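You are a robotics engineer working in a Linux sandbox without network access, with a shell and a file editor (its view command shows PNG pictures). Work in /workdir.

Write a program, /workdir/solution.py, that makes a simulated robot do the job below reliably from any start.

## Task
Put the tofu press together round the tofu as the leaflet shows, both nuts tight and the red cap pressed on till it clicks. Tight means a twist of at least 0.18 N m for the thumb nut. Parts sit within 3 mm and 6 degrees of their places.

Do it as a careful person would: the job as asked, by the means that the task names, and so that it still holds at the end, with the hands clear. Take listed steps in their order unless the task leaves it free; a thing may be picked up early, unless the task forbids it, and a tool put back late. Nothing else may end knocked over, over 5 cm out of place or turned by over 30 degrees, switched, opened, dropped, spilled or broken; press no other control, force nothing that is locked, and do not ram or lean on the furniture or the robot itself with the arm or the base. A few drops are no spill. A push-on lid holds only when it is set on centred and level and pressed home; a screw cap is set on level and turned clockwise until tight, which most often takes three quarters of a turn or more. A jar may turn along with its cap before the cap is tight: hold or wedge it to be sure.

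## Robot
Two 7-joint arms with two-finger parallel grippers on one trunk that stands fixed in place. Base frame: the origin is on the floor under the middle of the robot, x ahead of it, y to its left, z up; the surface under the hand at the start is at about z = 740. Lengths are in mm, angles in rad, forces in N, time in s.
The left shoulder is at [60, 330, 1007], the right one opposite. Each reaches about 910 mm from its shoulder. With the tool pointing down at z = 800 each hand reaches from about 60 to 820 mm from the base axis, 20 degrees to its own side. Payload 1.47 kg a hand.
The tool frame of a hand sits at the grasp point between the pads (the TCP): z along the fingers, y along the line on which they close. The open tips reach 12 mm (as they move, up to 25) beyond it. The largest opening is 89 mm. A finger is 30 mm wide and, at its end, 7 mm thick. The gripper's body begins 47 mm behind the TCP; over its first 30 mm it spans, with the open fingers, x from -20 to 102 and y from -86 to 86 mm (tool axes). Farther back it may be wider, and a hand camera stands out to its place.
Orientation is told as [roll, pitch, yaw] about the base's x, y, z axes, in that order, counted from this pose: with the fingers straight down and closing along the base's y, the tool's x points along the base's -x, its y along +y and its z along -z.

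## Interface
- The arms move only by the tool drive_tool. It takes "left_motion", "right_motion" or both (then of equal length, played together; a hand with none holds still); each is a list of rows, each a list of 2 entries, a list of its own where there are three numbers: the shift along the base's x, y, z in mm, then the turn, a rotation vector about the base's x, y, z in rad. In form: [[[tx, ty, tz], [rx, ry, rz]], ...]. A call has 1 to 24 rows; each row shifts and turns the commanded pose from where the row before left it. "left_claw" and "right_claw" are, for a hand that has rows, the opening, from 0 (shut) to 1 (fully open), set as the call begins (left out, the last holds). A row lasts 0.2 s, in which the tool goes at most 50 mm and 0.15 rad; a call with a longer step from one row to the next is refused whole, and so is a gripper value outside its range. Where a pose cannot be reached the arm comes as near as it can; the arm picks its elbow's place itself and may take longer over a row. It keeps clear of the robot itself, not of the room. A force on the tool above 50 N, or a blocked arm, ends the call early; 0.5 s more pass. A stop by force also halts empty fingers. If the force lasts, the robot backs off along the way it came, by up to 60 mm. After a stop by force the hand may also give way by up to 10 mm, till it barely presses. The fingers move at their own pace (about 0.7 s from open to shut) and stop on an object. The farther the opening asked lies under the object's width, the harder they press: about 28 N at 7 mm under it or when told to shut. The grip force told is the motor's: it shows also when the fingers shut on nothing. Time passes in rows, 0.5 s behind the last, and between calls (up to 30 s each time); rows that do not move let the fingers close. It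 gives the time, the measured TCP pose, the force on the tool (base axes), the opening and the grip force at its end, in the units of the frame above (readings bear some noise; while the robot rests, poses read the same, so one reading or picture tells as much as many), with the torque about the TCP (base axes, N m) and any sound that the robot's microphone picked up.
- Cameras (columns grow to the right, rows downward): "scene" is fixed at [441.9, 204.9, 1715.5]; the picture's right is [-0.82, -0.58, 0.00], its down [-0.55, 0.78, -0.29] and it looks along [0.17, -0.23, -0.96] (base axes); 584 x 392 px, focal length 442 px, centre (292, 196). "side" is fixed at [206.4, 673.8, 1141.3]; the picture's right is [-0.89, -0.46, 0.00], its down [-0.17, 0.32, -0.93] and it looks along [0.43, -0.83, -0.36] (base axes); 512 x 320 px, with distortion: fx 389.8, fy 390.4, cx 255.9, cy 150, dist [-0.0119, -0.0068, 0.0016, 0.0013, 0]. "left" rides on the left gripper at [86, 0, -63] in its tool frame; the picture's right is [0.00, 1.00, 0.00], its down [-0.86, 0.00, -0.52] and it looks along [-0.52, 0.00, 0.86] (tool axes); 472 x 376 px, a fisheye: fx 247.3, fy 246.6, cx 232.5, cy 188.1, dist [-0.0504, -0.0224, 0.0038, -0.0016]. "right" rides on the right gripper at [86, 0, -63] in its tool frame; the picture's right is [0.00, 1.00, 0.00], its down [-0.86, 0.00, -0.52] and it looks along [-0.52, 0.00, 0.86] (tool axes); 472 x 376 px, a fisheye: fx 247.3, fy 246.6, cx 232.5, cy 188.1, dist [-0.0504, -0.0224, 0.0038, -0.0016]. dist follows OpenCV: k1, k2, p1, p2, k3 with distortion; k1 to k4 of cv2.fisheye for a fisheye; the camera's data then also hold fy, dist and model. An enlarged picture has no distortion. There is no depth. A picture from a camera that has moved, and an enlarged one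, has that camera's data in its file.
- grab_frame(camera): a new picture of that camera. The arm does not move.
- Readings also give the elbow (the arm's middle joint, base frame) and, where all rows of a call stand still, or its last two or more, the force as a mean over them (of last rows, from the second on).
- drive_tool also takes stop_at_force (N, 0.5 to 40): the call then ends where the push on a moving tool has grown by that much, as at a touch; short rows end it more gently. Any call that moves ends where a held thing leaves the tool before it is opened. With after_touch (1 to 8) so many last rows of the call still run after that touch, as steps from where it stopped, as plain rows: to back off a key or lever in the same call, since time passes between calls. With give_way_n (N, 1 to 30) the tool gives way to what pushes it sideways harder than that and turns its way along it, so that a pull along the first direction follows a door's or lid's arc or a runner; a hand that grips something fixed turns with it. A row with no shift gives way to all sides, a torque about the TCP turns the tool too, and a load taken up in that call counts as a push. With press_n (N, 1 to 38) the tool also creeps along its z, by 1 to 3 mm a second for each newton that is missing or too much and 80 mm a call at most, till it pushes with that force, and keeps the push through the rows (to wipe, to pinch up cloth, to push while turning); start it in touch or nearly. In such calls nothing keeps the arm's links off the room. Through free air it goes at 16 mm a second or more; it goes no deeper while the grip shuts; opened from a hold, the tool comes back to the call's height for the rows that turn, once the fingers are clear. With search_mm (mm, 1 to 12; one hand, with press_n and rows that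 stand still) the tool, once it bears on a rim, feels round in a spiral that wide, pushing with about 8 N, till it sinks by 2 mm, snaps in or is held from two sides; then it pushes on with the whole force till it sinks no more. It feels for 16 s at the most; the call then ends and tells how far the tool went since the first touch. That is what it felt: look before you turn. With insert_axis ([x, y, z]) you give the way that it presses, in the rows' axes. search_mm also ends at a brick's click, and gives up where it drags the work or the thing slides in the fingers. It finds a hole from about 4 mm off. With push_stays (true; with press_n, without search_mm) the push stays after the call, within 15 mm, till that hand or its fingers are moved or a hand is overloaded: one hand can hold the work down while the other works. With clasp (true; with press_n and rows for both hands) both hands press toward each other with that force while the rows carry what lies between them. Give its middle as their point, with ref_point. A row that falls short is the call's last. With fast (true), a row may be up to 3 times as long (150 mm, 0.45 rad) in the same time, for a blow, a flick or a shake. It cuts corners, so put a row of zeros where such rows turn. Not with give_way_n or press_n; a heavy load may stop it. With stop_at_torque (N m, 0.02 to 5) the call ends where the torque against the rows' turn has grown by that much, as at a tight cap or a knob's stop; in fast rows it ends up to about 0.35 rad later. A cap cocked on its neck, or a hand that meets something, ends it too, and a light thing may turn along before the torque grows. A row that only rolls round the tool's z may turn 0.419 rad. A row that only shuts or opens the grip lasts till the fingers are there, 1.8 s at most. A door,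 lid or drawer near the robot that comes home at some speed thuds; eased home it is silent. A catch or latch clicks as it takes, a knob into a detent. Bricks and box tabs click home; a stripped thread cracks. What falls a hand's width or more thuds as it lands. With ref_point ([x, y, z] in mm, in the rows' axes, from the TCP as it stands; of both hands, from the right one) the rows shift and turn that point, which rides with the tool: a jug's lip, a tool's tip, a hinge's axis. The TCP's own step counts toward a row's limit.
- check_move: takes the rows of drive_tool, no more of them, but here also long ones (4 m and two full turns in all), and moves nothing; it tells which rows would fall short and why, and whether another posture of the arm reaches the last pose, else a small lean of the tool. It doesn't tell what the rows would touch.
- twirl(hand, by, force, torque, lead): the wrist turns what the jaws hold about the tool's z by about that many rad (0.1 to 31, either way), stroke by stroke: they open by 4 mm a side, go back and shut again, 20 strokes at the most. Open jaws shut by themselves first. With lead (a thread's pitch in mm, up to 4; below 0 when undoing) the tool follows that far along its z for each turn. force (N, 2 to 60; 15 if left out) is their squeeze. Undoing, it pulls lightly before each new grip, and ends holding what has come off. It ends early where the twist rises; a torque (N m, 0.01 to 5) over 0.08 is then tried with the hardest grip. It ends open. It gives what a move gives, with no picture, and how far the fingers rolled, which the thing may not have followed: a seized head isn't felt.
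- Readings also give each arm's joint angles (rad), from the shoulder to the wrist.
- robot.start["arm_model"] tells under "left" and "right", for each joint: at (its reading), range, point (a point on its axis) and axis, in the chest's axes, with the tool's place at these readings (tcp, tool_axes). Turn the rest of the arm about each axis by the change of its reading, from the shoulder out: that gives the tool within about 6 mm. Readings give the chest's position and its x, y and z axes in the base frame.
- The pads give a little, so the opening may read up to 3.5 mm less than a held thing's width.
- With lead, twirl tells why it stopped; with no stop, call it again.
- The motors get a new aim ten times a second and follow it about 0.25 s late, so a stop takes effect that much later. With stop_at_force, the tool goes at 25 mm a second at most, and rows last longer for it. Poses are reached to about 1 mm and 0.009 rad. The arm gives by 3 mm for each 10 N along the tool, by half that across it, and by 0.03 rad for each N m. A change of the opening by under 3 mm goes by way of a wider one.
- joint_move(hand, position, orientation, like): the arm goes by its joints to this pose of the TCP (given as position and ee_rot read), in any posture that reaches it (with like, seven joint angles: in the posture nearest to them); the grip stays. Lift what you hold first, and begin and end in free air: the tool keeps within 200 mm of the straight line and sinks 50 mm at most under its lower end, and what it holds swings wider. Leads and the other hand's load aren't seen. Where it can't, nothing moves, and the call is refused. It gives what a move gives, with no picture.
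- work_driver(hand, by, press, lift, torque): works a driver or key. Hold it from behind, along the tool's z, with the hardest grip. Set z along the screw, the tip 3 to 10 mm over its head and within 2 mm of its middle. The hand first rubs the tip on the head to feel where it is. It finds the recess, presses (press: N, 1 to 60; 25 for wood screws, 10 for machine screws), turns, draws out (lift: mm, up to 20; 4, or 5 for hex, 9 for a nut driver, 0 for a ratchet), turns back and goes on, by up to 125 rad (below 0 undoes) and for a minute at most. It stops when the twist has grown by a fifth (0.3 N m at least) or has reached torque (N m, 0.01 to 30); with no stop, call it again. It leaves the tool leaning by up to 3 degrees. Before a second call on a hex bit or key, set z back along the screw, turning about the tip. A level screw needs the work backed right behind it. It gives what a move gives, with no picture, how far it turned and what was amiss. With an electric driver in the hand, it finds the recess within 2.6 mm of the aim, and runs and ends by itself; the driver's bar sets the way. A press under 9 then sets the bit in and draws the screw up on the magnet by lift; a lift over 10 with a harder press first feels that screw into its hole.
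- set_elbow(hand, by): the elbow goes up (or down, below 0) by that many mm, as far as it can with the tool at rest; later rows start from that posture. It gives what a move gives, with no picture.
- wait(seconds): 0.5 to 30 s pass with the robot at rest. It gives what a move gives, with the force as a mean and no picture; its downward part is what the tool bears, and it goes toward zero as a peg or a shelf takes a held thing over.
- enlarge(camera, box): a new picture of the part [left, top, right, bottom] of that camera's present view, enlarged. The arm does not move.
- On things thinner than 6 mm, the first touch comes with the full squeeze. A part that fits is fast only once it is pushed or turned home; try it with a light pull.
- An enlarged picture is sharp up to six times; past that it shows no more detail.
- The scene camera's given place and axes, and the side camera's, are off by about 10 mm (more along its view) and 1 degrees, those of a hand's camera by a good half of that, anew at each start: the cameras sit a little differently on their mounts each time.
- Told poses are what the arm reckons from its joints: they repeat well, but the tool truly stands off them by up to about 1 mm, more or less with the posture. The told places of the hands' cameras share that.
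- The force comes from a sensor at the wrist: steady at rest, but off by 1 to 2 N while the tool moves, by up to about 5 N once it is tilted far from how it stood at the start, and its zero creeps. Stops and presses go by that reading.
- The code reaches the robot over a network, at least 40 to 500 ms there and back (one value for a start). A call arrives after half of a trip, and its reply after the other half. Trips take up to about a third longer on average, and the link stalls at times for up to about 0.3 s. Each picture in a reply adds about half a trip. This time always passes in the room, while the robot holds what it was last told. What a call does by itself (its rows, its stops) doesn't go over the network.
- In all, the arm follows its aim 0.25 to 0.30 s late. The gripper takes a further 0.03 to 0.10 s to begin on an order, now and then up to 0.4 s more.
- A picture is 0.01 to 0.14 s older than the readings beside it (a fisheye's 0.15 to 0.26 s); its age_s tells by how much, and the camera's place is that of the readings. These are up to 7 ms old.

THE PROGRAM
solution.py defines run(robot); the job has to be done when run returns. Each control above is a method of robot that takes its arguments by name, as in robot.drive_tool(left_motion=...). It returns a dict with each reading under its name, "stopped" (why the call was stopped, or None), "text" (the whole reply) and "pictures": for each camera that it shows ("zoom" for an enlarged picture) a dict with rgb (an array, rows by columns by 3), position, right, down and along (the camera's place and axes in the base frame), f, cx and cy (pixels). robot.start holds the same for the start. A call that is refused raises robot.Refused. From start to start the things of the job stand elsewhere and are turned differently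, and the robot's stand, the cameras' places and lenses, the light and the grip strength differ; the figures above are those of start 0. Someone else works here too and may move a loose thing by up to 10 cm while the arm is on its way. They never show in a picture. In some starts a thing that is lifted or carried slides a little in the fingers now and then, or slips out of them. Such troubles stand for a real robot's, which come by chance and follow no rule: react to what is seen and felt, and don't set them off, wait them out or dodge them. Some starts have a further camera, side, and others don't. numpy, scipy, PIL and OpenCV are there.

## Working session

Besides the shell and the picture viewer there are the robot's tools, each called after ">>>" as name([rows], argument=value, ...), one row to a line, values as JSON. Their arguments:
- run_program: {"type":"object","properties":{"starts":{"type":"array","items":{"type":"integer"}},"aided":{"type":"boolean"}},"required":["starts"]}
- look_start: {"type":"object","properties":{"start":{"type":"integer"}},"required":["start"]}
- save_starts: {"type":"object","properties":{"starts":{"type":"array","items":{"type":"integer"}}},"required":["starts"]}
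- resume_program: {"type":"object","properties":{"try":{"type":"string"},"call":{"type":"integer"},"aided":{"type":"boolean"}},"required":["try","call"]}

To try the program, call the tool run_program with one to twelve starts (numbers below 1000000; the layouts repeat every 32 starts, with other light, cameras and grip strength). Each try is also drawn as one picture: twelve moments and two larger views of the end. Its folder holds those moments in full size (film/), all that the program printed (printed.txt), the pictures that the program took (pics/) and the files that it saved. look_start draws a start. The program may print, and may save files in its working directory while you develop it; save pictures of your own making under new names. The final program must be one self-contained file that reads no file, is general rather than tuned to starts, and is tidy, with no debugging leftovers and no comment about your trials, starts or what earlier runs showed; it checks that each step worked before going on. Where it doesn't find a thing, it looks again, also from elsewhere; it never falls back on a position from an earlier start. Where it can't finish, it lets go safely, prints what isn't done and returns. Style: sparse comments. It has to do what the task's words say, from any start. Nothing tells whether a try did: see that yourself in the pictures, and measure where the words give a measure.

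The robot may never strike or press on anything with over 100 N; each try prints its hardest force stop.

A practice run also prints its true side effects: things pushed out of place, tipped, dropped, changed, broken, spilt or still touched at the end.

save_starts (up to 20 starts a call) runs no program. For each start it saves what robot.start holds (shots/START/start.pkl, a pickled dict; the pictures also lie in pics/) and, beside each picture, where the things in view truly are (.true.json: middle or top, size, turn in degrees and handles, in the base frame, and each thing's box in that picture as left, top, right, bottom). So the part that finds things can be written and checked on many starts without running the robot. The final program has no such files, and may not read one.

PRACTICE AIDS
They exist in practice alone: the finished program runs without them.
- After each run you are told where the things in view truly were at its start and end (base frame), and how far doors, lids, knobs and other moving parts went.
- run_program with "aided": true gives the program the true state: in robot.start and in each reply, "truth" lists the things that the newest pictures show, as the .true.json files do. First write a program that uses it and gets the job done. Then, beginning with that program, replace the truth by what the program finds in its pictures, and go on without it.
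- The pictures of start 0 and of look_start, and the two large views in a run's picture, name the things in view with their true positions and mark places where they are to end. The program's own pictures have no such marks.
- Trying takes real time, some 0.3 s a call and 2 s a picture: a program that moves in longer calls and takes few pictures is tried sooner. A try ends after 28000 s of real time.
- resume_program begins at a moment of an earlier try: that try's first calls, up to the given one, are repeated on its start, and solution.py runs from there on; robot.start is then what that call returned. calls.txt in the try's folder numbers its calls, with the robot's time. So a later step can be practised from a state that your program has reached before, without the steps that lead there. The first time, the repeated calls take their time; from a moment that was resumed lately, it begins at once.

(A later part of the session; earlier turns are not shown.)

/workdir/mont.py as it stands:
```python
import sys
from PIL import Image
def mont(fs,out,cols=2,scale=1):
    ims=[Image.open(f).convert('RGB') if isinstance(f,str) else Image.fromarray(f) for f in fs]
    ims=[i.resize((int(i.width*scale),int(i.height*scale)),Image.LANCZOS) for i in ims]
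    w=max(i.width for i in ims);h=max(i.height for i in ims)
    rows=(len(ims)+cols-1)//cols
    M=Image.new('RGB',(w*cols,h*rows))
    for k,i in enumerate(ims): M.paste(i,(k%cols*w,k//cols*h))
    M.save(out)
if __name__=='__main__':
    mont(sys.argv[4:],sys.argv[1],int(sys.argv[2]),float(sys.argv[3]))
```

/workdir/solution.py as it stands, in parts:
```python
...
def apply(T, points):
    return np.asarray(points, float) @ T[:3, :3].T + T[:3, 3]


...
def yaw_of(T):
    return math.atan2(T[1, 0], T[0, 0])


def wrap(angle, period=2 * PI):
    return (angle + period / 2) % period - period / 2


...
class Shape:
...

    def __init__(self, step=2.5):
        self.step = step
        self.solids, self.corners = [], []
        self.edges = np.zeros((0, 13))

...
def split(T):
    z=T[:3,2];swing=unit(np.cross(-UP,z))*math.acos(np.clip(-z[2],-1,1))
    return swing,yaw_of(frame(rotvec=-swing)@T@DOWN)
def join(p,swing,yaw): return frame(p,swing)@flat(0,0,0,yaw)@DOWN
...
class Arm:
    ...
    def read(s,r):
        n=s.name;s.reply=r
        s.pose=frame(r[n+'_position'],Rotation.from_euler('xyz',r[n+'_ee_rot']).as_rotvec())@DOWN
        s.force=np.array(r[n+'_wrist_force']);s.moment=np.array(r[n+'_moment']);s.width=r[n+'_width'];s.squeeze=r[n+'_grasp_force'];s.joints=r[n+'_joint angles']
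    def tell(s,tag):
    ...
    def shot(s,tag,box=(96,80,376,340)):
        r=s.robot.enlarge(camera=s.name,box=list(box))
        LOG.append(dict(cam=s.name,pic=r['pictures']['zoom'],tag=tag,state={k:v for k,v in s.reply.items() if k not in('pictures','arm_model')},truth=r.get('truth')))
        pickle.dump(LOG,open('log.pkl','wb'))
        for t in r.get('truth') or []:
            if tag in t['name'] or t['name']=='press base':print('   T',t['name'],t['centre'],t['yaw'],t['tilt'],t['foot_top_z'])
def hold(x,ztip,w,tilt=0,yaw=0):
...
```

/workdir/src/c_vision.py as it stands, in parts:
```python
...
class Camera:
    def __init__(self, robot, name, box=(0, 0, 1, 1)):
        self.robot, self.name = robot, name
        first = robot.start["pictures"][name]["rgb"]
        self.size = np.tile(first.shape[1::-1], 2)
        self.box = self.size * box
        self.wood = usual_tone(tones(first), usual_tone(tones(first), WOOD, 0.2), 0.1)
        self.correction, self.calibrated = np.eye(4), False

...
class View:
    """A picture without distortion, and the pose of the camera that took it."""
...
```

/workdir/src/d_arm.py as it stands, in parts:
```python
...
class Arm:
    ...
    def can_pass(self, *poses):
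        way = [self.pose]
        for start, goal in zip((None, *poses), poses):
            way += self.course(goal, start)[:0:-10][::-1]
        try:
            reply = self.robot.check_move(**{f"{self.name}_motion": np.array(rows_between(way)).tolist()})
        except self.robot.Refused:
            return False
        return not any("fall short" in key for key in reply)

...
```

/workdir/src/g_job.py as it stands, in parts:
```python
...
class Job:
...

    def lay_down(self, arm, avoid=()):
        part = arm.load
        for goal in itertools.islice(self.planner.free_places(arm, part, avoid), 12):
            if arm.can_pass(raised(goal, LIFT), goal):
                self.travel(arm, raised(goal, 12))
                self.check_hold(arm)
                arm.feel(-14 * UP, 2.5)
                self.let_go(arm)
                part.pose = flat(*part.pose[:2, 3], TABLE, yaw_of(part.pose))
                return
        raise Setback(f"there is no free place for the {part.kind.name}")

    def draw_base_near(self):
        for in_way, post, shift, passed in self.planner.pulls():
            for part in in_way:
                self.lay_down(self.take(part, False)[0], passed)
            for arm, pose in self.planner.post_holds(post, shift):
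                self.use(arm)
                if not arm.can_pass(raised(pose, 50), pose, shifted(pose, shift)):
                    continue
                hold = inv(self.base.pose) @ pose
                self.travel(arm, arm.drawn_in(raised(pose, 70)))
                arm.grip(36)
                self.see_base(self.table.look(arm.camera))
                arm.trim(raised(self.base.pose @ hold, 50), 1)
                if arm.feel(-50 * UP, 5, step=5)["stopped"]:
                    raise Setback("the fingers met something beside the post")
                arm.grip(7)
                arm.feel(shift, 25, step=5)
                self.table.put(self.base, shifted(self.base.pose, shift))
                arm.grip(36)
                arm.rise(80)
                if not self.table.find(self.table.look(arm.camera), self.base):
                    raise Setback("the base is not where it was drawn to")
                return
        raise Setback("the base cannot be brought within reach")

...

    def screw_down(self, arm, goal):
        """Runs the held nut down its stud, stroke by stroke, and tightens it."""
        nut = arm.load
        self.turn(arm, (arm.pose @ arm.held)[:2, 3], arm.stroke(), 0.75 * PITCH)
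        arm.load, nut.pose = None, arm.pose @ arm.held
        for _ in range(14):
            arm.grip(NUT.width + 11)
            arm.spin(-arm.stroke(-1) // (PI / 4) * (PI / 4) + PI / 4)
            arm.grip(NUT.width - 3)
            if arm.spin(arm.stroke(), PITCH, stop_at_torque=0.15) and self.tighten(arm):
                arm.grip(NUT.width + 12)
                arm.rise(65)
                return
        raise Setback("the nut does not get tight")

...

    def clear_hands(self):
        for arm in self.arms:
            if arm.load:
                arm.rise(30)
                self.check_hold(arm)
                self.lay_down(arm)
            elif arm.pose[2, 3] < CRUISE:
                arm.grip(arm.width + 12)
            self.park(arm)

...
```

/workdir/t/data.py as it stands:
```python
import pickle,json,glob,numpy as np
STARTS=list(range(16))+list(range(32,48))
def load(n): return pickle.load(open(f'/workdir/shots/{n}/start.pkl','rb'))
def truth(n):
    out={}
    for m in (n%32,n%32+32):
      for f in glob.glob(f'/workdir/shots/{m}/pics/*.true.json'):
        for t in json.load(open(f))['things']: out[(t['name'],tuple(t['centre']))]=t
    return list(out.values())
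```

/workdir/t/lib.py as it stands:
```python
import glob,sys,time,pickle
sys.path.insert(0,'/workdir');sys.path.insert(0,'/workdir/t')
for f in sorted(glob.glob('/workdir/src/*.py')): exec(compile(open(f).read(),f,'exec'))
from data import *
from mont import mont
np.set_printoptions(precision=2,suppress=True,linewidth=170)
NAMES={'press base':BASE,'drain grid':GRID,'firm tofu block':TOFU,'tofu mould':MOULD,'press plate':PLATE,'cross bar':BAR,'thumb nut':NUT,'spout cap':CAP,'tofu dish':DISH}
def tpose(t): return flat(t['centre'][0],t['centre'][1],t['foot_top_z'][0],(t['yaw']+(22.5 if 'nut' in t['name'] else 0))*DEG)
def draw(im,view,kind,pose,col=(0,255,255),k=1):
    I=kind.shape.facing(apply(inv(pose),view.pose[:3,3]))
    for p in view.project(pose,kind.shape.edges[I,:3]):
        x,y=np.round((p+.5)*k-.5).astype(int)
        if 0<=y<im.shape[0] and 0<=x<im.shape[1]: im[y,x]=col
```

```bash
cd /workdir; cat > t/debug.py <<'E'


# ======== debug appendix
import pickle, time, traceback
np.set_printoptions(precision=2, suppress=True, linewidth=170)
_N = {'press base': BASE, 'drain grid': GRID, 'firm tofu block': TOFU, 'tofu mould': MOULD, 'press plate': PLATE, 'cross bar': BAR, 'thumb nut': NUT, 'spout cap': CAP, 'tofu dish': DISH}
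class _D: t = 0; n = 0; truth = []; job = None; log = None; pics = 0; last = {}; t0 = time.time()
def _p(*a):
    _D.log.write(f"[{_D.n} {_D.t:.0f}s] " + ' '.join(str(x) for x in a) + '\n'); _D.log.flush()
class _Robot:
    def __init__(s, r): s.r = r; s.start = r.start; s.Refused = r.Refused
    def __getattr__(s, name):
        def call(**k):
            try: r = getattr(s.r, name)(**k)
            except s.r.Refused as e: _p('REFUSED', name, e); raise
            finally: _D.n += 1
            _D.t = r.get('time_s', _D.t)
            if name == 'enlarge':
                _D.truth = r.get('truth') or []; _D.pic = r['pictures']['zoom']
            elif name == 'check_move':
                if any('fall short' in x for x in r): _p('check', r['text'][:260].replace('\n', ' '))
            else:
                h = k.get('hand') or ('left' if 'left_motion' in k else 'right')
                o = {a: round(b * (WIDEST if 'claw' in a else 1), 1) for a, b in k.items() if 'motion' not in a and isinstance(b, (int, float))}
                extra = [l[:170] for l in r['text'].split('\n') if l and not l.startswith(('left_', 'right_', 'chest', 'time_s', 'stopped'))]
                rows = np.array(k.get(h + '_motion', np.zeros((1, 2, 3))))
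                _p('  .', h[0], len(rows), rows[:, 0].sum(0).round(1), o or '', r[h + '_position'], 'F', r[h + '_wrist_force'], 'M', r[h + '_moment'][2], 'w', r[h + '_width'], r[h + '_grasp_force'], 'j7', r[h + '_joint angles'][6], 'el', np.round(r[h + '_elbow']), (r['stopped'] or '')[:45], *extra)
            return r
        return call
def _wrap(cls, name, before=None, after=None):
    f = getattr(cls, name)
    def g(*a, **k):
        if before: before(*a, **k)
        r = f(*a, **k)
        if after: after(r, *a, **k)
        return r
    setattr(cls, name, g)
def _looked(v, table, cam, box=None):
    _D.pics += 1
    pickle.dump(dict(pic=_D.pic, cam=cam.name, corr=cam.correction, wood=cam.wood, clear=np.packbits(v.clear), truth=_D.truth, n=_D.n,
                     arms=[(a.pose, a.width, a.load and a.load.kind.name, a.held) for a in table.arms], cams=[(c.correction, c.calibrated, c.wood) for c in (table.scene, *(a.camera for a in table.arms))],
                     things=[(t.kind.name, t.pose, t.mounted) for t in (table.leaflet, table.base, table.dish, *table.parts)]), open(f'v{_D.pics:03d}.pkl', 'wb'))
    _p('look', cam.name, f'v{_D.pics:03d}')
    for t in _D.truth:
        key = t['name']; c = np.array(t['centre']); old = _D.last.setdefault(key, [])
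        if all(norm(c - o) > 3 for o in old[-(2 if 'nut' in key else 1):]):
            if len(old) > ('nut' in key): _p('   moved', key, c, t['yaw'], t['tilt'])
            if 'nut' in key and len(old) >= 2:
                keep = [o for o in old[-2:] if any(u['name'] == key and norm(o - u['centre']) < 3 for u in _D.truth)]
                old += keep[:1] or old[-2:-1]
            old.append(c)
_wrap(Table, 'look', after=_looked)
_fit = fit
def fit(view, shape, guesses, *a, **k):
    q, p = _fit(view, shape, guesses, *a, **k)
    kind = next(x for x in (*_N.values(), LEAFLET) if x.shape is shape)
    c = apply(p, (0, 0, kind.body.corners[..., 2].max() / 2))
    ts = [t for t in _D.truth if _N.get(t['name']) is kind]; e = ''
    if ts:
        t = min(ts, key=lambda t: norm(t['centre'] - c))
        e = f"err {(c - t['centre']).round(1)} {wrap(yaw_of(p) - (t['yaw'] + 22.5 * (kind is NUT)) * DEG, kind.period) / DEG:.1f} tilt {t['tilt']}"
    if q > 0: _p('   fit', kind.name, f'{q:.2f}', p[:3, 3].round(1), f'{yaw_of(p) / DEG:.1f}', (p[:2, 2] / DEG).round(1), 'd', (p - guesses[0])[:3, 3].round(1), e)
    return q, p
for _m in ('calibrate', 'search', 'take', 'lay_down', 'draw_base_near', 'insert', 'screw_down', 'tighten', 'verify', 'mount', 'clear_hands'):
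    _wrap(Job, _m, before=lambda s, *a, _m=_m, **k: _p('==' if _m == 'mount' else '--', _m, *[x.kind.name if isinstance(x, Thing) else x.name for x in a if isinstance(x, (Thing, Arm))], f'real {time.time() - _D.t0:.0f}'))
_wrap(Job, 'choose', after=lambda r, *a: _p('chose', r[0].name, f'tilt {r[1].tilt / DEG:.0f} cost {r[1].cost:.2f}', 'relay' if r[2] is None else ''))
_wrap(Setback, '__init__', before=lambda s, m: _p('!! SETBACK', m))
_run = run
def run(robot):
    _D.log = open('trace.txt', 'w')
    try: _run(_Robot(robot))
    except Exception: print(traceback.format_exc())
    print(f'calls {_D.n} pictures {_D.pics} sim {_D.t:.0f} real {time.time() - _D.t0:.0f}')
E
cat > build.sh <<'E'
#!/bin/bash
cd /workdir; cat src/*.py $@ > solution.py; python3 -c "import ast;ast.parse(open('solution.py').read())"; wc -l solution.py
E
chmod +x build.sh; ./build.sh t/debug.py; python3 -c "import solution"
```

```text
1327 solution.py
```

>>> run_program(starts=[1], aided=true)

```text
start 1: the program ran to its end; ended at 284 s after 150 calls; force stops 0; side effects: none; picture: runs/013_start1/film.png
truly, at the start (base frame, mm): press base middle [639.0, 96.0, 807.0], turned 94.0 degrees; drain grid middle [563.0, 379.0, 748.0], turned 118.0 degrees; firm tofu block middle [498.0, 210.0, 758.0], turned -93.0 degrees; tofu mould middle [659.0, -266.0, 769.0], turned -5.0 degrees; press plate middle [563.0, -132.0, 757.0], turned 23.0 degrees; cross bar middle [799.0, 290.0, 748.0], turned -98.0 degrees; thumb nut middle [516.0, 92.0, 749.0], turned 166.0 degrees; thumb nut middle [425.0, 7.0, 749.0], turned 28.0 degrees; spout cap middle [806.0, -1.0, 750.0], turned 56.0 degrees; tofu dish middle [695.0, 310.0, 745.0], turned -90.0 degrees
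truly, at the end (base frame, mm): press base middle [639.0, 96.0, 807.0], turned 94.0 degrees; drain grid middle [631.0, 95.0, 772.0], turned 94.0 degrees; firm tofu block middle [437.0, 161.0, 758.0], turned -143.0 degrees; tofu mould middle [659.0, -266.0, 769.0], turned -5.0 degrees; press plate middle [563.0, -132.0, 757.0], turned 23.0 degrees; cross bar middle [799.0, 290.0, 748.0], turned -98.0 degrees; thumb nut middle [516.0, 92.0, 749.0], turned 166.0 degrees; thumb nut middle [425.0, 7.0, 749.0], turned 28.0 degrees; spout cap middle [684.0, 148.0, 780.0], turned 51.0 degrees
tofu: the base is no longer where it was
tofu: the base is no longer where it was
Not in place: tofu, mould, plate, bar, nut, nut
calls 150 pictures 47 sim 284 real 391
```

```bash
cd /workdir; grep -v '   \. ' runs/013_start1/trace.txt | cut -c1-150 | head -150; cat > t/show.py <<'E'
exec(open('/workdir/t/lib.py').read())
KINDS={k.name:k for k in (*NAMES.values(),LEAFLET)}
def getview(run,i):
    d=pickle.load(open(glob.glob(f'/workdir/runs/{int(run):03d}_*/v{int(i):03d}.pkl')[0],'rb'))
    class C: correction=d['corr'];wood=d['wood']
    v=View(d['pic'],C);v.clear=np.unpackbits(d['clear'])[:v.clear.size].reshape(v.clear.shape);return v,d
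if __name__=='__main__':
    ims=[]
    for a in sys.argv[2:]:
        r,i=a.split(':') if ':' in a else (sys.argv[1],a)
        v,d=getview(r,i);im=d['pic']['rgb'].copy();held=[a[2] for a in d['arms']]
        for n,p,m in d['things']:
            if p is not None and n not in held: draw(im,v,KINDS[n],p)
        for p,w,n,h in d['arms']:
            if n: draw(im,v,KINDS[n],p@h,(255,0,255))
        im[cv2.morphologyEx(v.clear,cv2.MORPH_GRADIENT,np.ones((2,2)))>0]=(60,60,255);ims.append(im)
    mont(ims,'/workdir/t/a.png',min(len(ims),3))
E
```

```text
[0 0s] -- clear_hands real 0
[3 6s] look scene v001
[3 6s]    fit leaflet 0.87 [855.4  77.2 740. ] 1.7 [-50.6  -1.5] d [ 9.6 -1.5  0. ] 
[4 6s] look scene v002
[4 6s]    fit base 0.64 [628.5  94.3 740. ] 93.1 [0. 0.] d [ 0.4  1.2 -0. ] err [-10.4  -1.7   0.5] -0.9 tilt 0
[4 6s]    fit dish 0.56 [683.5 299.6 740. ] 89.8 [ 0. -0.] d [-1.6 -8.1  0. ] 
[5 6s] look scene v003
[5 6s]    fit cap 0.92 [793.9  -1.8 740. ] 3.7 [-0. -0.] d [-0.1 -0.4  0. ] err [-12.1  -0.8   0. ] 3.9 tilt 0
[6 6s] look scene v004
[6 6s]    fit grid 0.96 [552.9 376.4 740. ] 118.1 [-0.  0.] d [ 0.1 -0.2 -0. ] err [-10.1  -2.6  -0. ] 0.1 tilt 0
[7 6s] look scene v005
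[7 6s]    fit tofu 1.00 [488.1 208.8 740. ] 87.1 [-0.  0.] d [-0.5 -1.1 -0. ] err [-9.9 -1.2 -0. ] 0.1 tilt 0
[8 6s] look scene v006
[8 6s]    fit mould 0.95 [ 648.2 -265.8  740. ] 174.9 [0. 0.] d [1.6 0.3 0. ] err [-10.8   0.2   0. ] -0.1 tilt 0
[9 6s] look scene v007
[9 6s]    fit plate 0.66 [ 553.4 -131.8  740. ] 23.4 [ 0. -0.] d [ 1.2 -0.1 -0. ] err [-9.6  0.2 -0. ] 0.4 tilt 0
[10 6s] look scene v008
[10 6s]    fit bar 0.90 [787.1 286.2 740. ] 81.7 [-0.  0.] d [ 1.6 -7.2  0. ] err [-11.9  -3.8   0. ] -0.3 tilt 0
[11 6s] look scene v009
[11 6s]    fit nut 0.91 [415.6   6.9 740. ] 5.8 [-0. -0.] d [-0.3  0.7 -0. ] err [-9.4 -0.1 -0. ] 0.3 tilt 0
[12 6s] look scene v010
[12 6s]    fit nut 0.96 [506.5  91.6 740. ] 8.8 [-0.  0.] d [-0.9  0.1 -0. ] err [-9.5 -0.4 -0. ] 0.3 tilt 0
[12 6s] == mount cap real 20
[12 6s] -- search base real 20
[13 6s] look scene v011
[14 6s] look scene v012
[14 6s]    fit base 0.66 [628.6  94.3 740. ] 93.1 [0. 0.] d [ 0.4  1.2 -0. ] err [-10.4  -1.7   0.5] -0.9 tilt 0
[15 6s] look scene v013
[16 6s] look scene v014
[16 6s]    fit base 0.64 [628.6  94.2 740. ] 93.1 [0. 0.] d [ 0.4  1.1 -0. ] err [-10.4  -1.7   0.5] -0.9 tilt 0
[18 22s] look left v015
[20 26s] look left v016
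[22 29s] look left v017
[22 29s]    fit base 0.69 [649.5  88.6 739.8] 93.4 [0. 0.] d [-1.9 -4.4 -0.2] err [10.5 -7.4  0.3] -0.6 tilt 0
[24 34s] look left v018
[24 34s]    fit base 0.88 [648.   83.7 739.7] 92.8 [ 0. -0.] d [ 0.8  1.6 -0.3] err [  9.  -12.3   0.2] -1.2 tilt 0
[25 39s] -- calibrate right real 52
[27 45s] look right v019
[27 45s]    fit base 0.93 [640.6  93.7 743.6] 93.4 [-0.1 -0.4] d [-2.3 -0.3  3.6] err [ 1.5 -2.7  4.1] -0.6 tilt 0
[29 50s] look right v020
[29 50s]    fit base 0.91 [638.8  93.7 744. ] 93.5 [-0.2 -0.1] d [-2.7 -0.7  4. ] err [-0.5 -2.5  4.5] -0.5 tilt 0
[31 55s] look right v021
[31 55s]    fit base 0.94 [638.9  94.6 743.3] 93.4 [-0.1  0.2] d [4.  4.3 3.3] err [-0.2 -1.2  3.8] -0.6 tilt 0
[33 60s] look right v022
[33 60s]    fit base 0.96 [639.9  95.3 743.5] 93.4 [0.1 0.3] d [ 2.6 -3.7  3.5] err [ 1.  -0.4  4. ] -0.6 tilt 0
[35 64s] look right v023
[35 64s]    fit base 0.92 [640.7  94.8 743.6] 93.5 [ 0.4 -0.1] d [ 0.8 -2.7  3.6] err [ 2.2 -1.3  4.1] -0.5 tilt 0
[36 64s] look scene v024
[36 64s] -- take cap real 82
[37 71s] -- calibrate left real 85
[39 75s] look left v025
[39 75s]    fit base 0.90 [651.5  92.3 736.9] 92.9 [-0.3 -0.1] d [ 1.9  6.1 -3.1] err [12.1 -3.9 -2.6] -1.1 tilt 0
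[41 80s] look left v026
[41 80s]    fit base 0.90 [645.8 105.1 737.2] 92.9 [ 0.1 -0.2] d [-0.9  5.4 -2.8] err [ 6.9  8.9 -2.3] -1.1 tilt 0
[43 85s] look left v027
[43 85s]    fit base 0.95 [631.6 105.1 736.8] 92.9 [0.4 0. ] d [-4.   6.9 -3.2] err [-7.   9.2 -2.7] -1.1 tilt 0
[45 90s] look left v028
[45 90s]    fit base 0.67 [620.7  92.6 731.1] 92.8 [-1.3  0.1] d [-0.5 -7.3 -8.9] err [-19.8  -3.3  -8.5] -1.2 tilt 0
[45 90s]    fit base 0.91 [626.1  92.5 737.6] 92.8 [0.2 0.2] d [ -5.4 -12.7  -2.4] err [-12.6  -3.3  -1.9] -1.2 tilt 0
[47 96s] look left v029
[47 96s]    fit base 0.87 [634.5  82.  737.3] 92.8 [0.1 0.4] d [-0.9 -2.5 -2.7] err [ -4.4 -13.5  -2.2] -1.2 tilt 0
[48 96s] chose left tilt 20 cost 0.35 
[51 104s] look left v030
[51 104s]    fit cap 0.72 [803.3  -1.5 740. ] 21.4 [0. 0.] d [-1.8  0.8  0. ] err [-2.7 -0.5  0. ] -0.9 tilt 0
[51 104s]    fit leaflet 0.97 [855.3  83.6 740.4] 1.1 [-50.6  -0.9] d [ 7.9 -6.8  0. ] 
[51 104s]    fit base 0.75 [639.3  96.6 740. ] 92.6 [ 0. -0.] d [0.6 2.2 0. ] err [0.3 0.6 0.5] -1.4 tilt 0
[51 104s]    fit plate 0.53 [ 560.8 -124.2  740.3] 37.0 [-0. -0.] d [12.9 -2.   0. ] err [-2.2  7.8  0.3] 14.0 tilt 0
[52 104s] chose left tilt 30 cost 0.52 relay
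[56 113s] -- lay_down left real 126
[61 125s] -- take cap real 139
[62 125s] chose left tilt 0 cost 0.00 
[65 131s] look left v031
[65 131s]    moved spout cap [503.  31. 750.] 56.0 0
[65 131s]    fit cap 0.97 [501.7  29.4 740. ] 23.5 [0. 0.] d [ 1.1 -1.5 -0. ] err [-1.3 -1.6 -0. ] 1.3 tilt 0
[65 131s]    fit base 1.00 [639.   92.1 740. ] 92.9 [ 0. -0.] d [ 0.4 -2.3  0. ] err [ 0.  -3.9  0.5] -1.1 tilt 0
[65 131s]    fit tofu 0.36 [482.5 212.2 740.1] 85.8 [-0.  0.] d [ 4.  -5.4  0. ] err [-15.5   2.2   0.1] -1.2 tilt 0
[65 131s]    fit nut 0.54 [413.6   7.8 740.1] 4.3 [-0.  0.] d [ 5.2 -7.  -0. ] err [-11.4   0.8   0.1] -1.2 tilt 0
[65 131s]    fit nut 0.23 [498.4  99.1 740.2] 18.4 [-0.  0.] d [ 0.1 -1.5  0. ] err [-17.6   7.1   0.2] 9.9 tilt 0
[66 131s] chose left tilt 0 cost 0.00 
[69 139s] look left v032
[69 139s]    fit cap 0.95 [502.1  30.  739.9] 25.8 [0. 0.] d [ 0.4  0.6 -0. ] err [-0.9 -1.  -0.1] 3.5 tilt 0
[69 139s]    fit base 1.00 [639.6  93.  740. ] 92.8 [-0. -0.] d [ 0.6  0.9 -0. ] err [ 0.6 -3.   0.5] -1.2 tilt 0
[69 139s]    fit plate 0.33 [ 550.1 -110.9  740.2] 24.2 [-0.  0.] d [ 2.2 11.3 -0. ] err [-12.9  21.1   0.2] 1.2 tilt 0
[69 139s]    fit nut 0.36 [413.4   4.3 740.1] 12.0 [-0.  0.] d [  4.9 -10.5  -0. ] err [-11.6  -2.7   0.1] 6.5 tilt 0
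[69 139s]    fit nut 0.30 [503.6 104.8 740.2] 9.2 [-0.  0.] d [ 5.3  4.2 -0. ] err [-12.4  12.8   0.2] 0.7 tilt 0
[70 139s] chose left tilt 0 cost 0.00 
[76 152s] -- insert left real 177
[78 155s] look left v033
[78 155s]    moved spout cap [685. 147. 813.] 55.0 0
[78 155s]    fit cap 0.94 [685.3 145.7 802.7] 2.9 [ 0.2 -0.1] d [-0.  -0.   0.7] err [ 0.3 -1.3 -0.3] 4.1 tilt 0
[78 155s]    fit base 0.94 [637.4  94.3 739.7] 92.9 [-0. -0.] d [-2.2  1.3 -0.3] err [-1.6 -1.7  0.2] -1.1 tilt 0
[85 171s] -- verify left cap real 208
[86 171s] look left v034
[86 171s]    moved spout cap [684. 148. 780.] 51.0 0
[86 171s]    fit base 0.94 [637.4  94.3 739.5] 92.9 [-0. -0.] d [ 0.   0.  -0.1] err [-1.6 -1.7  0. ] -1.1 tilt 0
[86 171s]    fit cap 1.00 [683.7 147.  769.5] 78.7 [-0. -0.] d [ 0.8  0.  -0. ] err [-0.3 -1.  -0.5] 5.2 tilt 0
[87 171s] look scene v035
[87 171s]    fit leaflet 0.91 [845.9  89.6 740. ] 3.0 [-50.5  -2.7] d [ 7.8 -2.7 -0. ] 
[88 171s] look scene v036
[88 171s]    fit base 0.62 [621.7 105.5 740. ] 94.2 [-0.  0.] d [2.4 0.8 0. ] err [-17.3   9.5   0.5] 0.2 tilt 0
[88 171s] == mount grid real 214
[88 171s] -- take grid real 214
[89 171s] chose left tilt 20 cost 0.50 
[92 180s] look left v037
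[92 180s]    fit grid 0.46 [544.7 394.9 740.1] 117.5 [-0.  0.] d [ 3.4  9.  -0.1] err [-18.3  15.9   0.1] -0.5 tilt 0
[92 180s]    fit grid 0.98 [562.7 377.4 739.8] 117.6 [-0.  0.] d [ 0.1  0.2 -0.2] err [-0.3 -1.6 -0.2] -0.4 tilt 0
[92 180s]    fit tofu 0.64 [484.1 210.6 740.2] 86.7 [-0.  0.] d [ 5.7 -7.   0. ] err [-13.9   0.6   0.2] -0.3 tilt 0
[93 180s] chose left tilt 20 cost 0.50 
[97 189s] -- insert left real 234
[99 193s] look left v038
[99 193s]    moved drain grid [629.  96. 801.] 93.0 0
[99 193s]    fit grid 0.97 [628.1  94.2 792.2] 92.9 [0.1 0.6] d [-0.5  0.2 -0.4] err [-0.8 -1.7 -0.8] -0.1 tilt 0
[99 193s]    fit base 0.91 [638.8  93.8 739.7] 92.9 [-0.1 -0. ] d [ 1.4 -0.5  0.2] err [-0.2 -2.2  0.2] -1.1 tilt 0
[108 208s] -- verify left grid real 268
[109 208s] look left v039
[109 208s]    moved drain grid [631.  95. 772.] 94.0 0
[109 208s]    fit base 0.84 [638.7  93.9 739.7] 92.9 [-0.1 -0. ] d [-0.1  0.1 -0. ] err [-0.4 -2.1  0.2] -1.1 tilt 0
[109 208s]    fit grid 0.99 [629.8  93.7 763.7] 92.9 [-0.1 -0. ] d [-0.9  0.2 -0. ] err [-1.2 -1.3 -0.3] -1.1 tilt 0
[110 208s] look scene v040
[111 208s] look scene v041
[111 208s]    fit base 0.85 [621.6 105.5 740. ] 94.2 [-0.  0.] d [ 0.5  0.6 -0. ] err [-17.4   9.5   0.5] 0.2 tilt 0
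[111 208s] == mount tofu real 275
[111 208s] -- take tofu real 275
[112 208s] chose left tilt 10 cost 0.17 
[115 217s] look left v042
[115 217s]    fit tofu 0.28 [475.5 210.  740.1] 85.8 [-0.  0.] d [-3.  -7.6 -0. ] err [-22.6   0.    0.1] -1.2 tilt 0
[115 217s]    fit tofu 0.96 [496.2 208.8 740. ] 86.6 [0. 0.] d [ 0.6 -1.6 -0. ] err [-1.8 -1.2 -0. ] -0.4 tilt 0
[115 217s]    fit nut 0.30 [504.8  98.9 740.2] 12.8 [-0.  0.] d [ 6.6 -1.7  0. ] err [-11.2   6.9   0.2] 4.3 tilt 0
[116 217s] chose left tilt 10 cost 0.17 
[120 226s] -- insert left real 297
[122 229s] look left v043
[122 229s]    moved firm tofu block [614. 107. 822.] -85.0 0
[122 229s]    fit tofu 0.98 [613.4 106.  802.7] 93.8 [ 0.3 -0.7] d [-0.6  1.5 -0.9] err [-0.5 -1.2 -1.3] -1.2 tilt 0
[122 229s]    fit base 0.36 [626.5 101.8 739.9] 92.5 [ 0. -0.] d [ 4.9 -3.7 -0.1] err [-12.5   5.8   0.4] -1.5 tilt 0
[122 229s] !! SETBACK the base is no longer where it was
[122 229s] -- clear_hands real 306
[123 232s] -- lay_down left real 309
[129 246s] -- search tofu real 333
[130 246s] look scene v044
[130 246s]    moved firm tofu block [437. 160. 758.] -143.0 0
[131 246s] look scene v045
[131 246s]    fit tofu 0.99 [418.5 167.4 740. ] 37.8 [ 0. -0.] d [ 0.9 -1.8  0. ] err [-18.5   7.4   0. ] 0.8 tilt 0
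[131 246s] == mount tofu real 336
[131 246s] -- take tofu real 336
[132 246s] chose left tilt 10 cost 0.17 
[135 254s] look left v046
[135 254s]    fit tofu 0.27 [430.9 165.2 740. ] 35.7 [ 0. -0.] d [12.5 -2.1 -0. ] err [-6.   5.2 -0. ] -1.3 tilt 0
[135 254s]    fit tofu 1.00 [435.2 159.4 740. ] 36.5 [ 0. -0.] d [ 0.4 -0.8  0. ] err [-1.8 -0.6  0. ] -0.5 tilt 0
[135 254s]    fit dish 0.30 [673.2 311.2 740.2] 91.6 [-0.  0.] d [0.5 0.5 0. ] err [-21.8   1.2   0.2] 1.6 tilt 0
[135 254s]    fit bar 0.27 [771.8 299.1 740.3] 72.2 [-0.  0.] d [-4.7  0.5  0. ] err [-27.2   9.1   0.3] -9.8 tilt 0
```

```bash
cd /workdir; awk -F'[][ ]' '($2>=52 && $2<=61)||($2>=70 && $2<=85)||($2>=94&&$2<=108)||($2>=117&&$2<=122)||$2<3' runs/013_start1/trace.txt | grep '   \. ' | cut -c1-220; python3 t/show.py 13 1 2 7 30 33 34
```

```text
[1 3s]   . l 12 [-117.6  201.7  -57.6]  [299.1, 400.4, 1006.6] F [-0.3, 0.0, -0.2] M 0.01 w 88.8 0.1 j7 -1.88 el [-126.  371. 1236.]  left joints allow a turn about the tool's z of: [2.618, -6.283]
[2 6s]   . r 12 [ -62.8 -251.9  -84.7]  [299.1, -400.6, 1006.4] F [0.3, 0.0, -0.3] M 0.0 w 88.8 0.1 j7 -1.728 el [-126. -427. 1218.]  right joints allow a turn about the tool's z of: [6.283, -2.618]
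[53 108s]   . l 4 [ 12.4 -10.3 -54. ]  [791.2, 3.6, 796.9] F [-0.7, -0.2, -0.1] M 0.04 w 38.4 0.1 j7 -0.293 el [ 298.  168. 1085.]  left joints allow a turn about the tool's z of: [3.316, -3.491]
[54 110s]   . l 9 [ 11.5  -4.9 -22.2] {'stop_at_force': 4} [802.9, -0.9, 774.3] F [-1.3, 0.3, -0.2] M 0.03 w 38.4 0.2 j7 -0.265 el [ 309.  174. 1053.]  left joints allow a turn about the tool's z of: [3.316, -3.491]
[55 112s]   . l 1 [0. 0. 0.] {'left_claw': 13.0} [802.7, -1.0, 773.9] F [-1.2, 0.5, -0.4] M 0.02 w 19.6 28.1 j7 -0.265 el [ 309.  174. 1052.]  left joints allow a turn about the tool's z of: [3.316, -3.491]
[56 113s]   . l 3 [ 0.  0. 25.]  [802.4, -0.5, 798.4] F [-1.3, 0.0, -0.4] M 0.05 w 19.6 28.3 j7 -0.26 el [ 306.  174. 1068.]  left joints allow a turn about the tool's z of: [3.316, -3.491]
[58 118s]   . l 17 [-303.1   32.8  -12.5]  [499.7, 31.6, 787.4] F [-1.0, -0.1, -0.2] M 0.04 w 19.6 28.0 j7 -0.365 el [ 161.  201. 1255.]  left joints allow a turn about the tool's z of: [4.712, -4.014]
[59 122s]   . l 15 [  0.   0. -14.] {'stop_at_force': 2.5} [499.8, 31.3, 773.4] F [-1.3, -0.1, 0.9] M 0.04 w 19.6 27.7 j7 -0.36 el [ 175.  200. 1249.]  left joints allow a turn about the tool's z of: [6.283, -5.76]
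[60 123s]   . l 1 [0. 0. 0.] {'left_claw': 31.6} [499.6, 31.6, 773.1] F [-0.9, 0.1, -0.2] M 0.01 w 31.6 0.0 j7 -0.36 el [ 175.  200. 1249.]  left joints allow a turn about the tool's z of: [6.283, -5.76]
[61 125s]   . l 5 [ 0.  0. 65.]  [499.4, 32.1, 838.1] F [-1.4, 0.2, 0.3] M 0.04 w 31.6 0.0 j7 -0.265 el [ 115.  209. 1273.]  left joints allow a turn about the tool's z of: [4.014, -3.84]
[71 143s]   . l 3 [ -0.2   0.5 -54.9]  [501.9, 29.3, 791.7] F [-0.5, -0.3, 0.4] M 0.01 w 37.6 0.0 j7 0.524 el [ 125.  113. 1200.]  left joints allow a turn about the tool's z of: [4.712, -2.618]
[72 145s]   . l 3 [0.2 0.5 0.2]  [501.9, 29.3, 791.9] F [-0.4, -0.1, 0.1] M 0.01 w 37.6 0.0 j7 0.524 el [ 124.  113. 1200.]  left joints allow a turn about the tool's z of: [4.712, -2.618]
[73 146s]   . l 3 [0.2 0.5 0. ]  [502.1, 30.5, 792.1] F [-0.6, -0.2, 0.1] M 0.0 w 37.6 0.1 j7 0.522 el [ 125.  113. 1201.]  left joints allow a turn about the tool's z of: [4.712, -2.618]
[74 149s]   . l 8 [  0.   -0.5 -22.2] {'stop_at_force': 4} [502.5, 29.8, 769.4] F [-0.3, 0.2, 0.0] M 0.02 w 37.6 0.1 j7 0.494 el [ 130.  105. 1189.]  left joints allow a turn about the tool's z of: [4.712, -2.618]
[75 150s]   . l 1 [0. 0. 0.] {'left_claw': 13.0} [502.5, 29.7, 769.5] F [-0.6, 0.1, 0.2] M 0.01 w 20.0 27.8 j7 0.494 el [ 129.  105. 1189.]  left joints allow a turn about the tool's z of: [4.712, -2.618]
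[76 152s]   . l 3 [ 0.  0. 25.]  [502.1, 29.6, 795.2] F [-0.1, 0.3, 0.3] M 0.01 w 20.0 28.1 j7 0.522 el [ 123.  113. 1201.]  left joints allow a turn about the tool's z of: [4.712, -2.618]
[77 155s]   . l 11 [183.3 115.9  37.4]  [685.6, 145.7, 831.6] F [-0.2, -0.3, 0.3] M 0.01 w 19.6 27.9 j7 -0.026 el [ 267.  166. 1145.]  left joints allow a turn about the tool's z of: [3.316, -3.142]
[79 157s]   . l 3 [ -2.5   1.2 -19.1]  [682.9, 147.2, 813.2] F [-0.1, 0.6, 0.2] M 0.02 w 19.6 27.8 j7 -0.044 el [ 266.  163. 1142.]  left joints allow a turn about the tool's z of: [3.665, -3.142]
[80 158s]   . l 3 [ 0.2 -0.2 -0.5]  [682.8, 147.0, 812.2] F [-0.7, 0.2, -0.2] M 0.01 w 19.6 28.0 j7 -0.038 el [ 267.  163. 1141.]  left joints allow a turn about the tool's z of: [3.665, -3.142]
[81 160s]   . l 12 [  0.    0.  -16.7] {'stop_at_force': 3} [683.7, 147.1, 806.7] F [0.0, 0.0, -0.2] M 0.01 w 19.6 27.8 j7 -0.038 el [ 268.  163. 1138.] stopped in row 7 (left hand): the force on th left joints allow a t
[82 164s]   . l 13 [  0.   0. -12.] {'stop_at_force': 13} [684.0, 146.8, 800.2] F [-0.7, 0.4, 6.0] M 0.01 w 19.6 27.6 j7 -0.04 el [ 269.  162. 1136.]  left joints allow a turn about the tool's z of: [3.665, -3.142]
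[83 167s]   . l 13 [  0.   0. -12.] {'stop_at_force': 18} [685.0, 147.2, 796.8] F [-7.8, 2.4, 19.6] M 0.04 w 19.6 27.8 j7 -0.04 el [ 270.  162. 1134.]  left joints allow a turn about the tool's z of: [3.665, -3.142] hear
[84 169s]   . l 1 [0. 0. 0.] {'left_claw': 31.6} [685.0, 147.2, 796.7] F [-0.2, -0.1, 0.0] M 0.01 w 31.6 0.0 j7 -0.037 el [ 269.  162. 1135.]  left joints allow a turn about the tool's z of: [3.665, -3.142]
[85 171s]   . l 5 [ 0.  0. 65.]  [684.0, 146.9, 849.6] F [-0.3, 0.1, 0.0] M 0.01 w 31.6 0.1 j7 -0.009 el [ 263.  171. 1156.]  left joints allow a turn about the tool's z of: [3.316, -3.142]
[94 184s]   . l 3 [ 21.7  -8.4 -54.9]  [565.3, 371.7, 789.6] F [-1.0, -0.1, 0.3] M 0.05 w 66.8 0.0 j7 -2.007 el [ 227.  271. 1247.]  left joints allow a turn about the tool's z of: [1.047, -5.236]
[95 186s]   . l 6 [  2.9  -5.  -15.4] {'stop_at_force': 4} [568.5, 366.6, 774.0] F [-0.8, 0.2, 0.2] M 0.05 w 66.8 0.1 j7 -2.03 el [ 236.  268. 1239.]  left joints allow a turn about the tool's z of: [1.047, -5.236]
[96 188s]   . l 1 [0. 0. 0.] {'left_claw': 42.0} [568.6, 366.7, 774.3] F [-1.0, 0.2, 0.3] M 0.05 w 49.6 27.3 j7 -2.03 el [ 236.  268. 1239.]  left joints allow a turn about the tool's z of: [1.047, -5.236]
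[97 189s]   . l 3 [ 0.  0. 25.]  [568.8, 366.5, 798.4] F [-0.8, -0.2, -0.8] M 0.06 w 49.6 27.4 j7 -1.981 el [ 223.  269. 1249.]  left joints allow a turn about the tool's z of: [1.222, -5.061]
[98 193s]   . l 16 [  61.3 -284.8   28.6]  [629.3, 82.1, 827.2] F [-0.6, 0.6, -0.6] M 0.04 w 49.6 26.9 j7 -1.738 el [ 234.  196. 1208.]  left joints allow a turn about the tool's z of: [1.396, -4.887]
[100 195s]   . l 3 [  2.6  -1.1 -18.6]  [632.4, 81.8, 808.4] F [-0.7, 0.4, -0.6] M 0.05 w 49.6 27.7 j7 -1.745 el [ 241.  192. 1198.]  left joints allow a turn about the tool's z of: [1.396, -4.887]
[101 197s]   . l 3 [-0.3 -0.6  0.1]  [631.9, 80.4, 808.4] F [-1.0, 0.4, -0.5] M 0.06 w 49.6 27.5 j7 -1.744 el [ 241.  191. 1198.]  left joints allow a turn about the tool's z of: [1.396, -4.887]
[102 198s]   . l 3 [0.  0.4 0.1]  [631.4, 81.4, 809.4] F [-1.1, -0.2, -0.8] M 0.06 w 49.6 27.2 j7 -1.745 el [ 239.  191. 1200.]  left joints allow a turn about the tool's z of: [1.396, -4.887]
[103 200s]   . l 3 [ 0.4 -0.3 -0.6]  [632.6, 80.6, 808.4] F [-0.7, 0.0, -0.4] M 0.05 w 49.6 27.3 j7 -1.751 el [ 242.  192. 1198.]  left joints allow a turn about the tool's z of: [1.396, -4.887]
[104 201s]   . l 3 [-0.5  0.3  0.1]  [632.5, 80.7, 808.2] F [-0.6, 0.1, -0.5] M 0.04 w 49.2 27.1 j7 -1.744 el [ 241.  192. 1198.]  left joints allow a turn about the tool's z of: [1.396, -4.887]
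[105 202s]   . l 3 [-0.4  0.2  0.3]  [631.1, 81.0, 808.8] F [-0.8, -0.1, -0.7] M 0.05 w 49.2 27.5 j7 -1.756 el [ 239.  192. 1201.]  left joints allow a turn about the tool's z of: [1.396, -4.887]
[106 205s]   . l 9 [  0.    0.  -13.2] {'stop_at_force': 3} [631.6, 81.6, 798.7] F [-0.7, -0.1, 0.1] M 0.06 w 49.2 27.2 j7 -1.777 el [ 241.  188. 1195.] stopped in row 9 (left hand): the force on th left joints allow a t
[107 206s]   . l 1 [0. 0. 0.] {'left_claw': 61.2} [631.6, 81.6, 798.7] F [-0.6, 0.1, 0.1] M 0.04 w 61.6 0.0 j7 -1.777 el [ 241.  188. 1196.]  left joints allow a turn about the tool's z of: [1.396, -4.887]
[108 208s]   . l 5 [ 0.  0. 65.]  [631.7, 81.5, 863.5] F [-0.8, -0.2, 0.0] M 0.05 w 61.6 0.0 j7 -1.684 el [ 224.  202. 1220.]  left joints allow a turn about the tool's z of: [1.571, -4.887]
[117 220s]   . l 3 [ 18.3  -9.4 -55.8]  [496.9, 214.1, 808.1] F [-0.4, -0.2, 0.7] M 0.01 w 63.6 0.1 j7 -1.876 el [ 155.  252. 1278.]  left joints allow a turn about the tool's z of: [1.222, -5.236]
[118 223s]   . l 11 [ -0.7  -5.3 -32.4] {'stop_at_force': 4} [496.4, 209.1, 776.3] F [-0.4, 0.2, 0.3] M 0.02 w 63.6 0.1 j7 -1.955 el [ 172.  235. 1266.]  left joints allow a turn about the tool's z of: [1.222, -5.236]
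[119 224s]   . l 1 [0. 0. 0.] {'left_claw': 43.0} [495.2, 208.8, 777.0] F [-0.3, -0.9, -0.2] M 0.01 w 44.4 6.2 j7 -1.953 el [ 171.  236. 1266.]  left joints allow a turn about the tool's z of: [1.222, -5.236]
[120 226s]   . l 3 [ 0.  0. 25.]  [495.1, 209.1, 801.0] F [-0.6, -0.2, -1.8] M 0.0 w 44.0 6.5 j7 -1.878 el [ 158.  250. 1276.]  left joints allow a turn about the tool's z of: [1.222, -5.236]
[121 229s]   . l 13 [ 118.6 -104.2   39. ]  [614.2, 104.4, 840.7] F [-0.6, -0.2, -1.2] M 0.03 w 44.0 6.2 j7 -1.571 el [ 215.  188. 1218.]  left joints allow a turn about the tool's z of: [1.571, -4.887]
```

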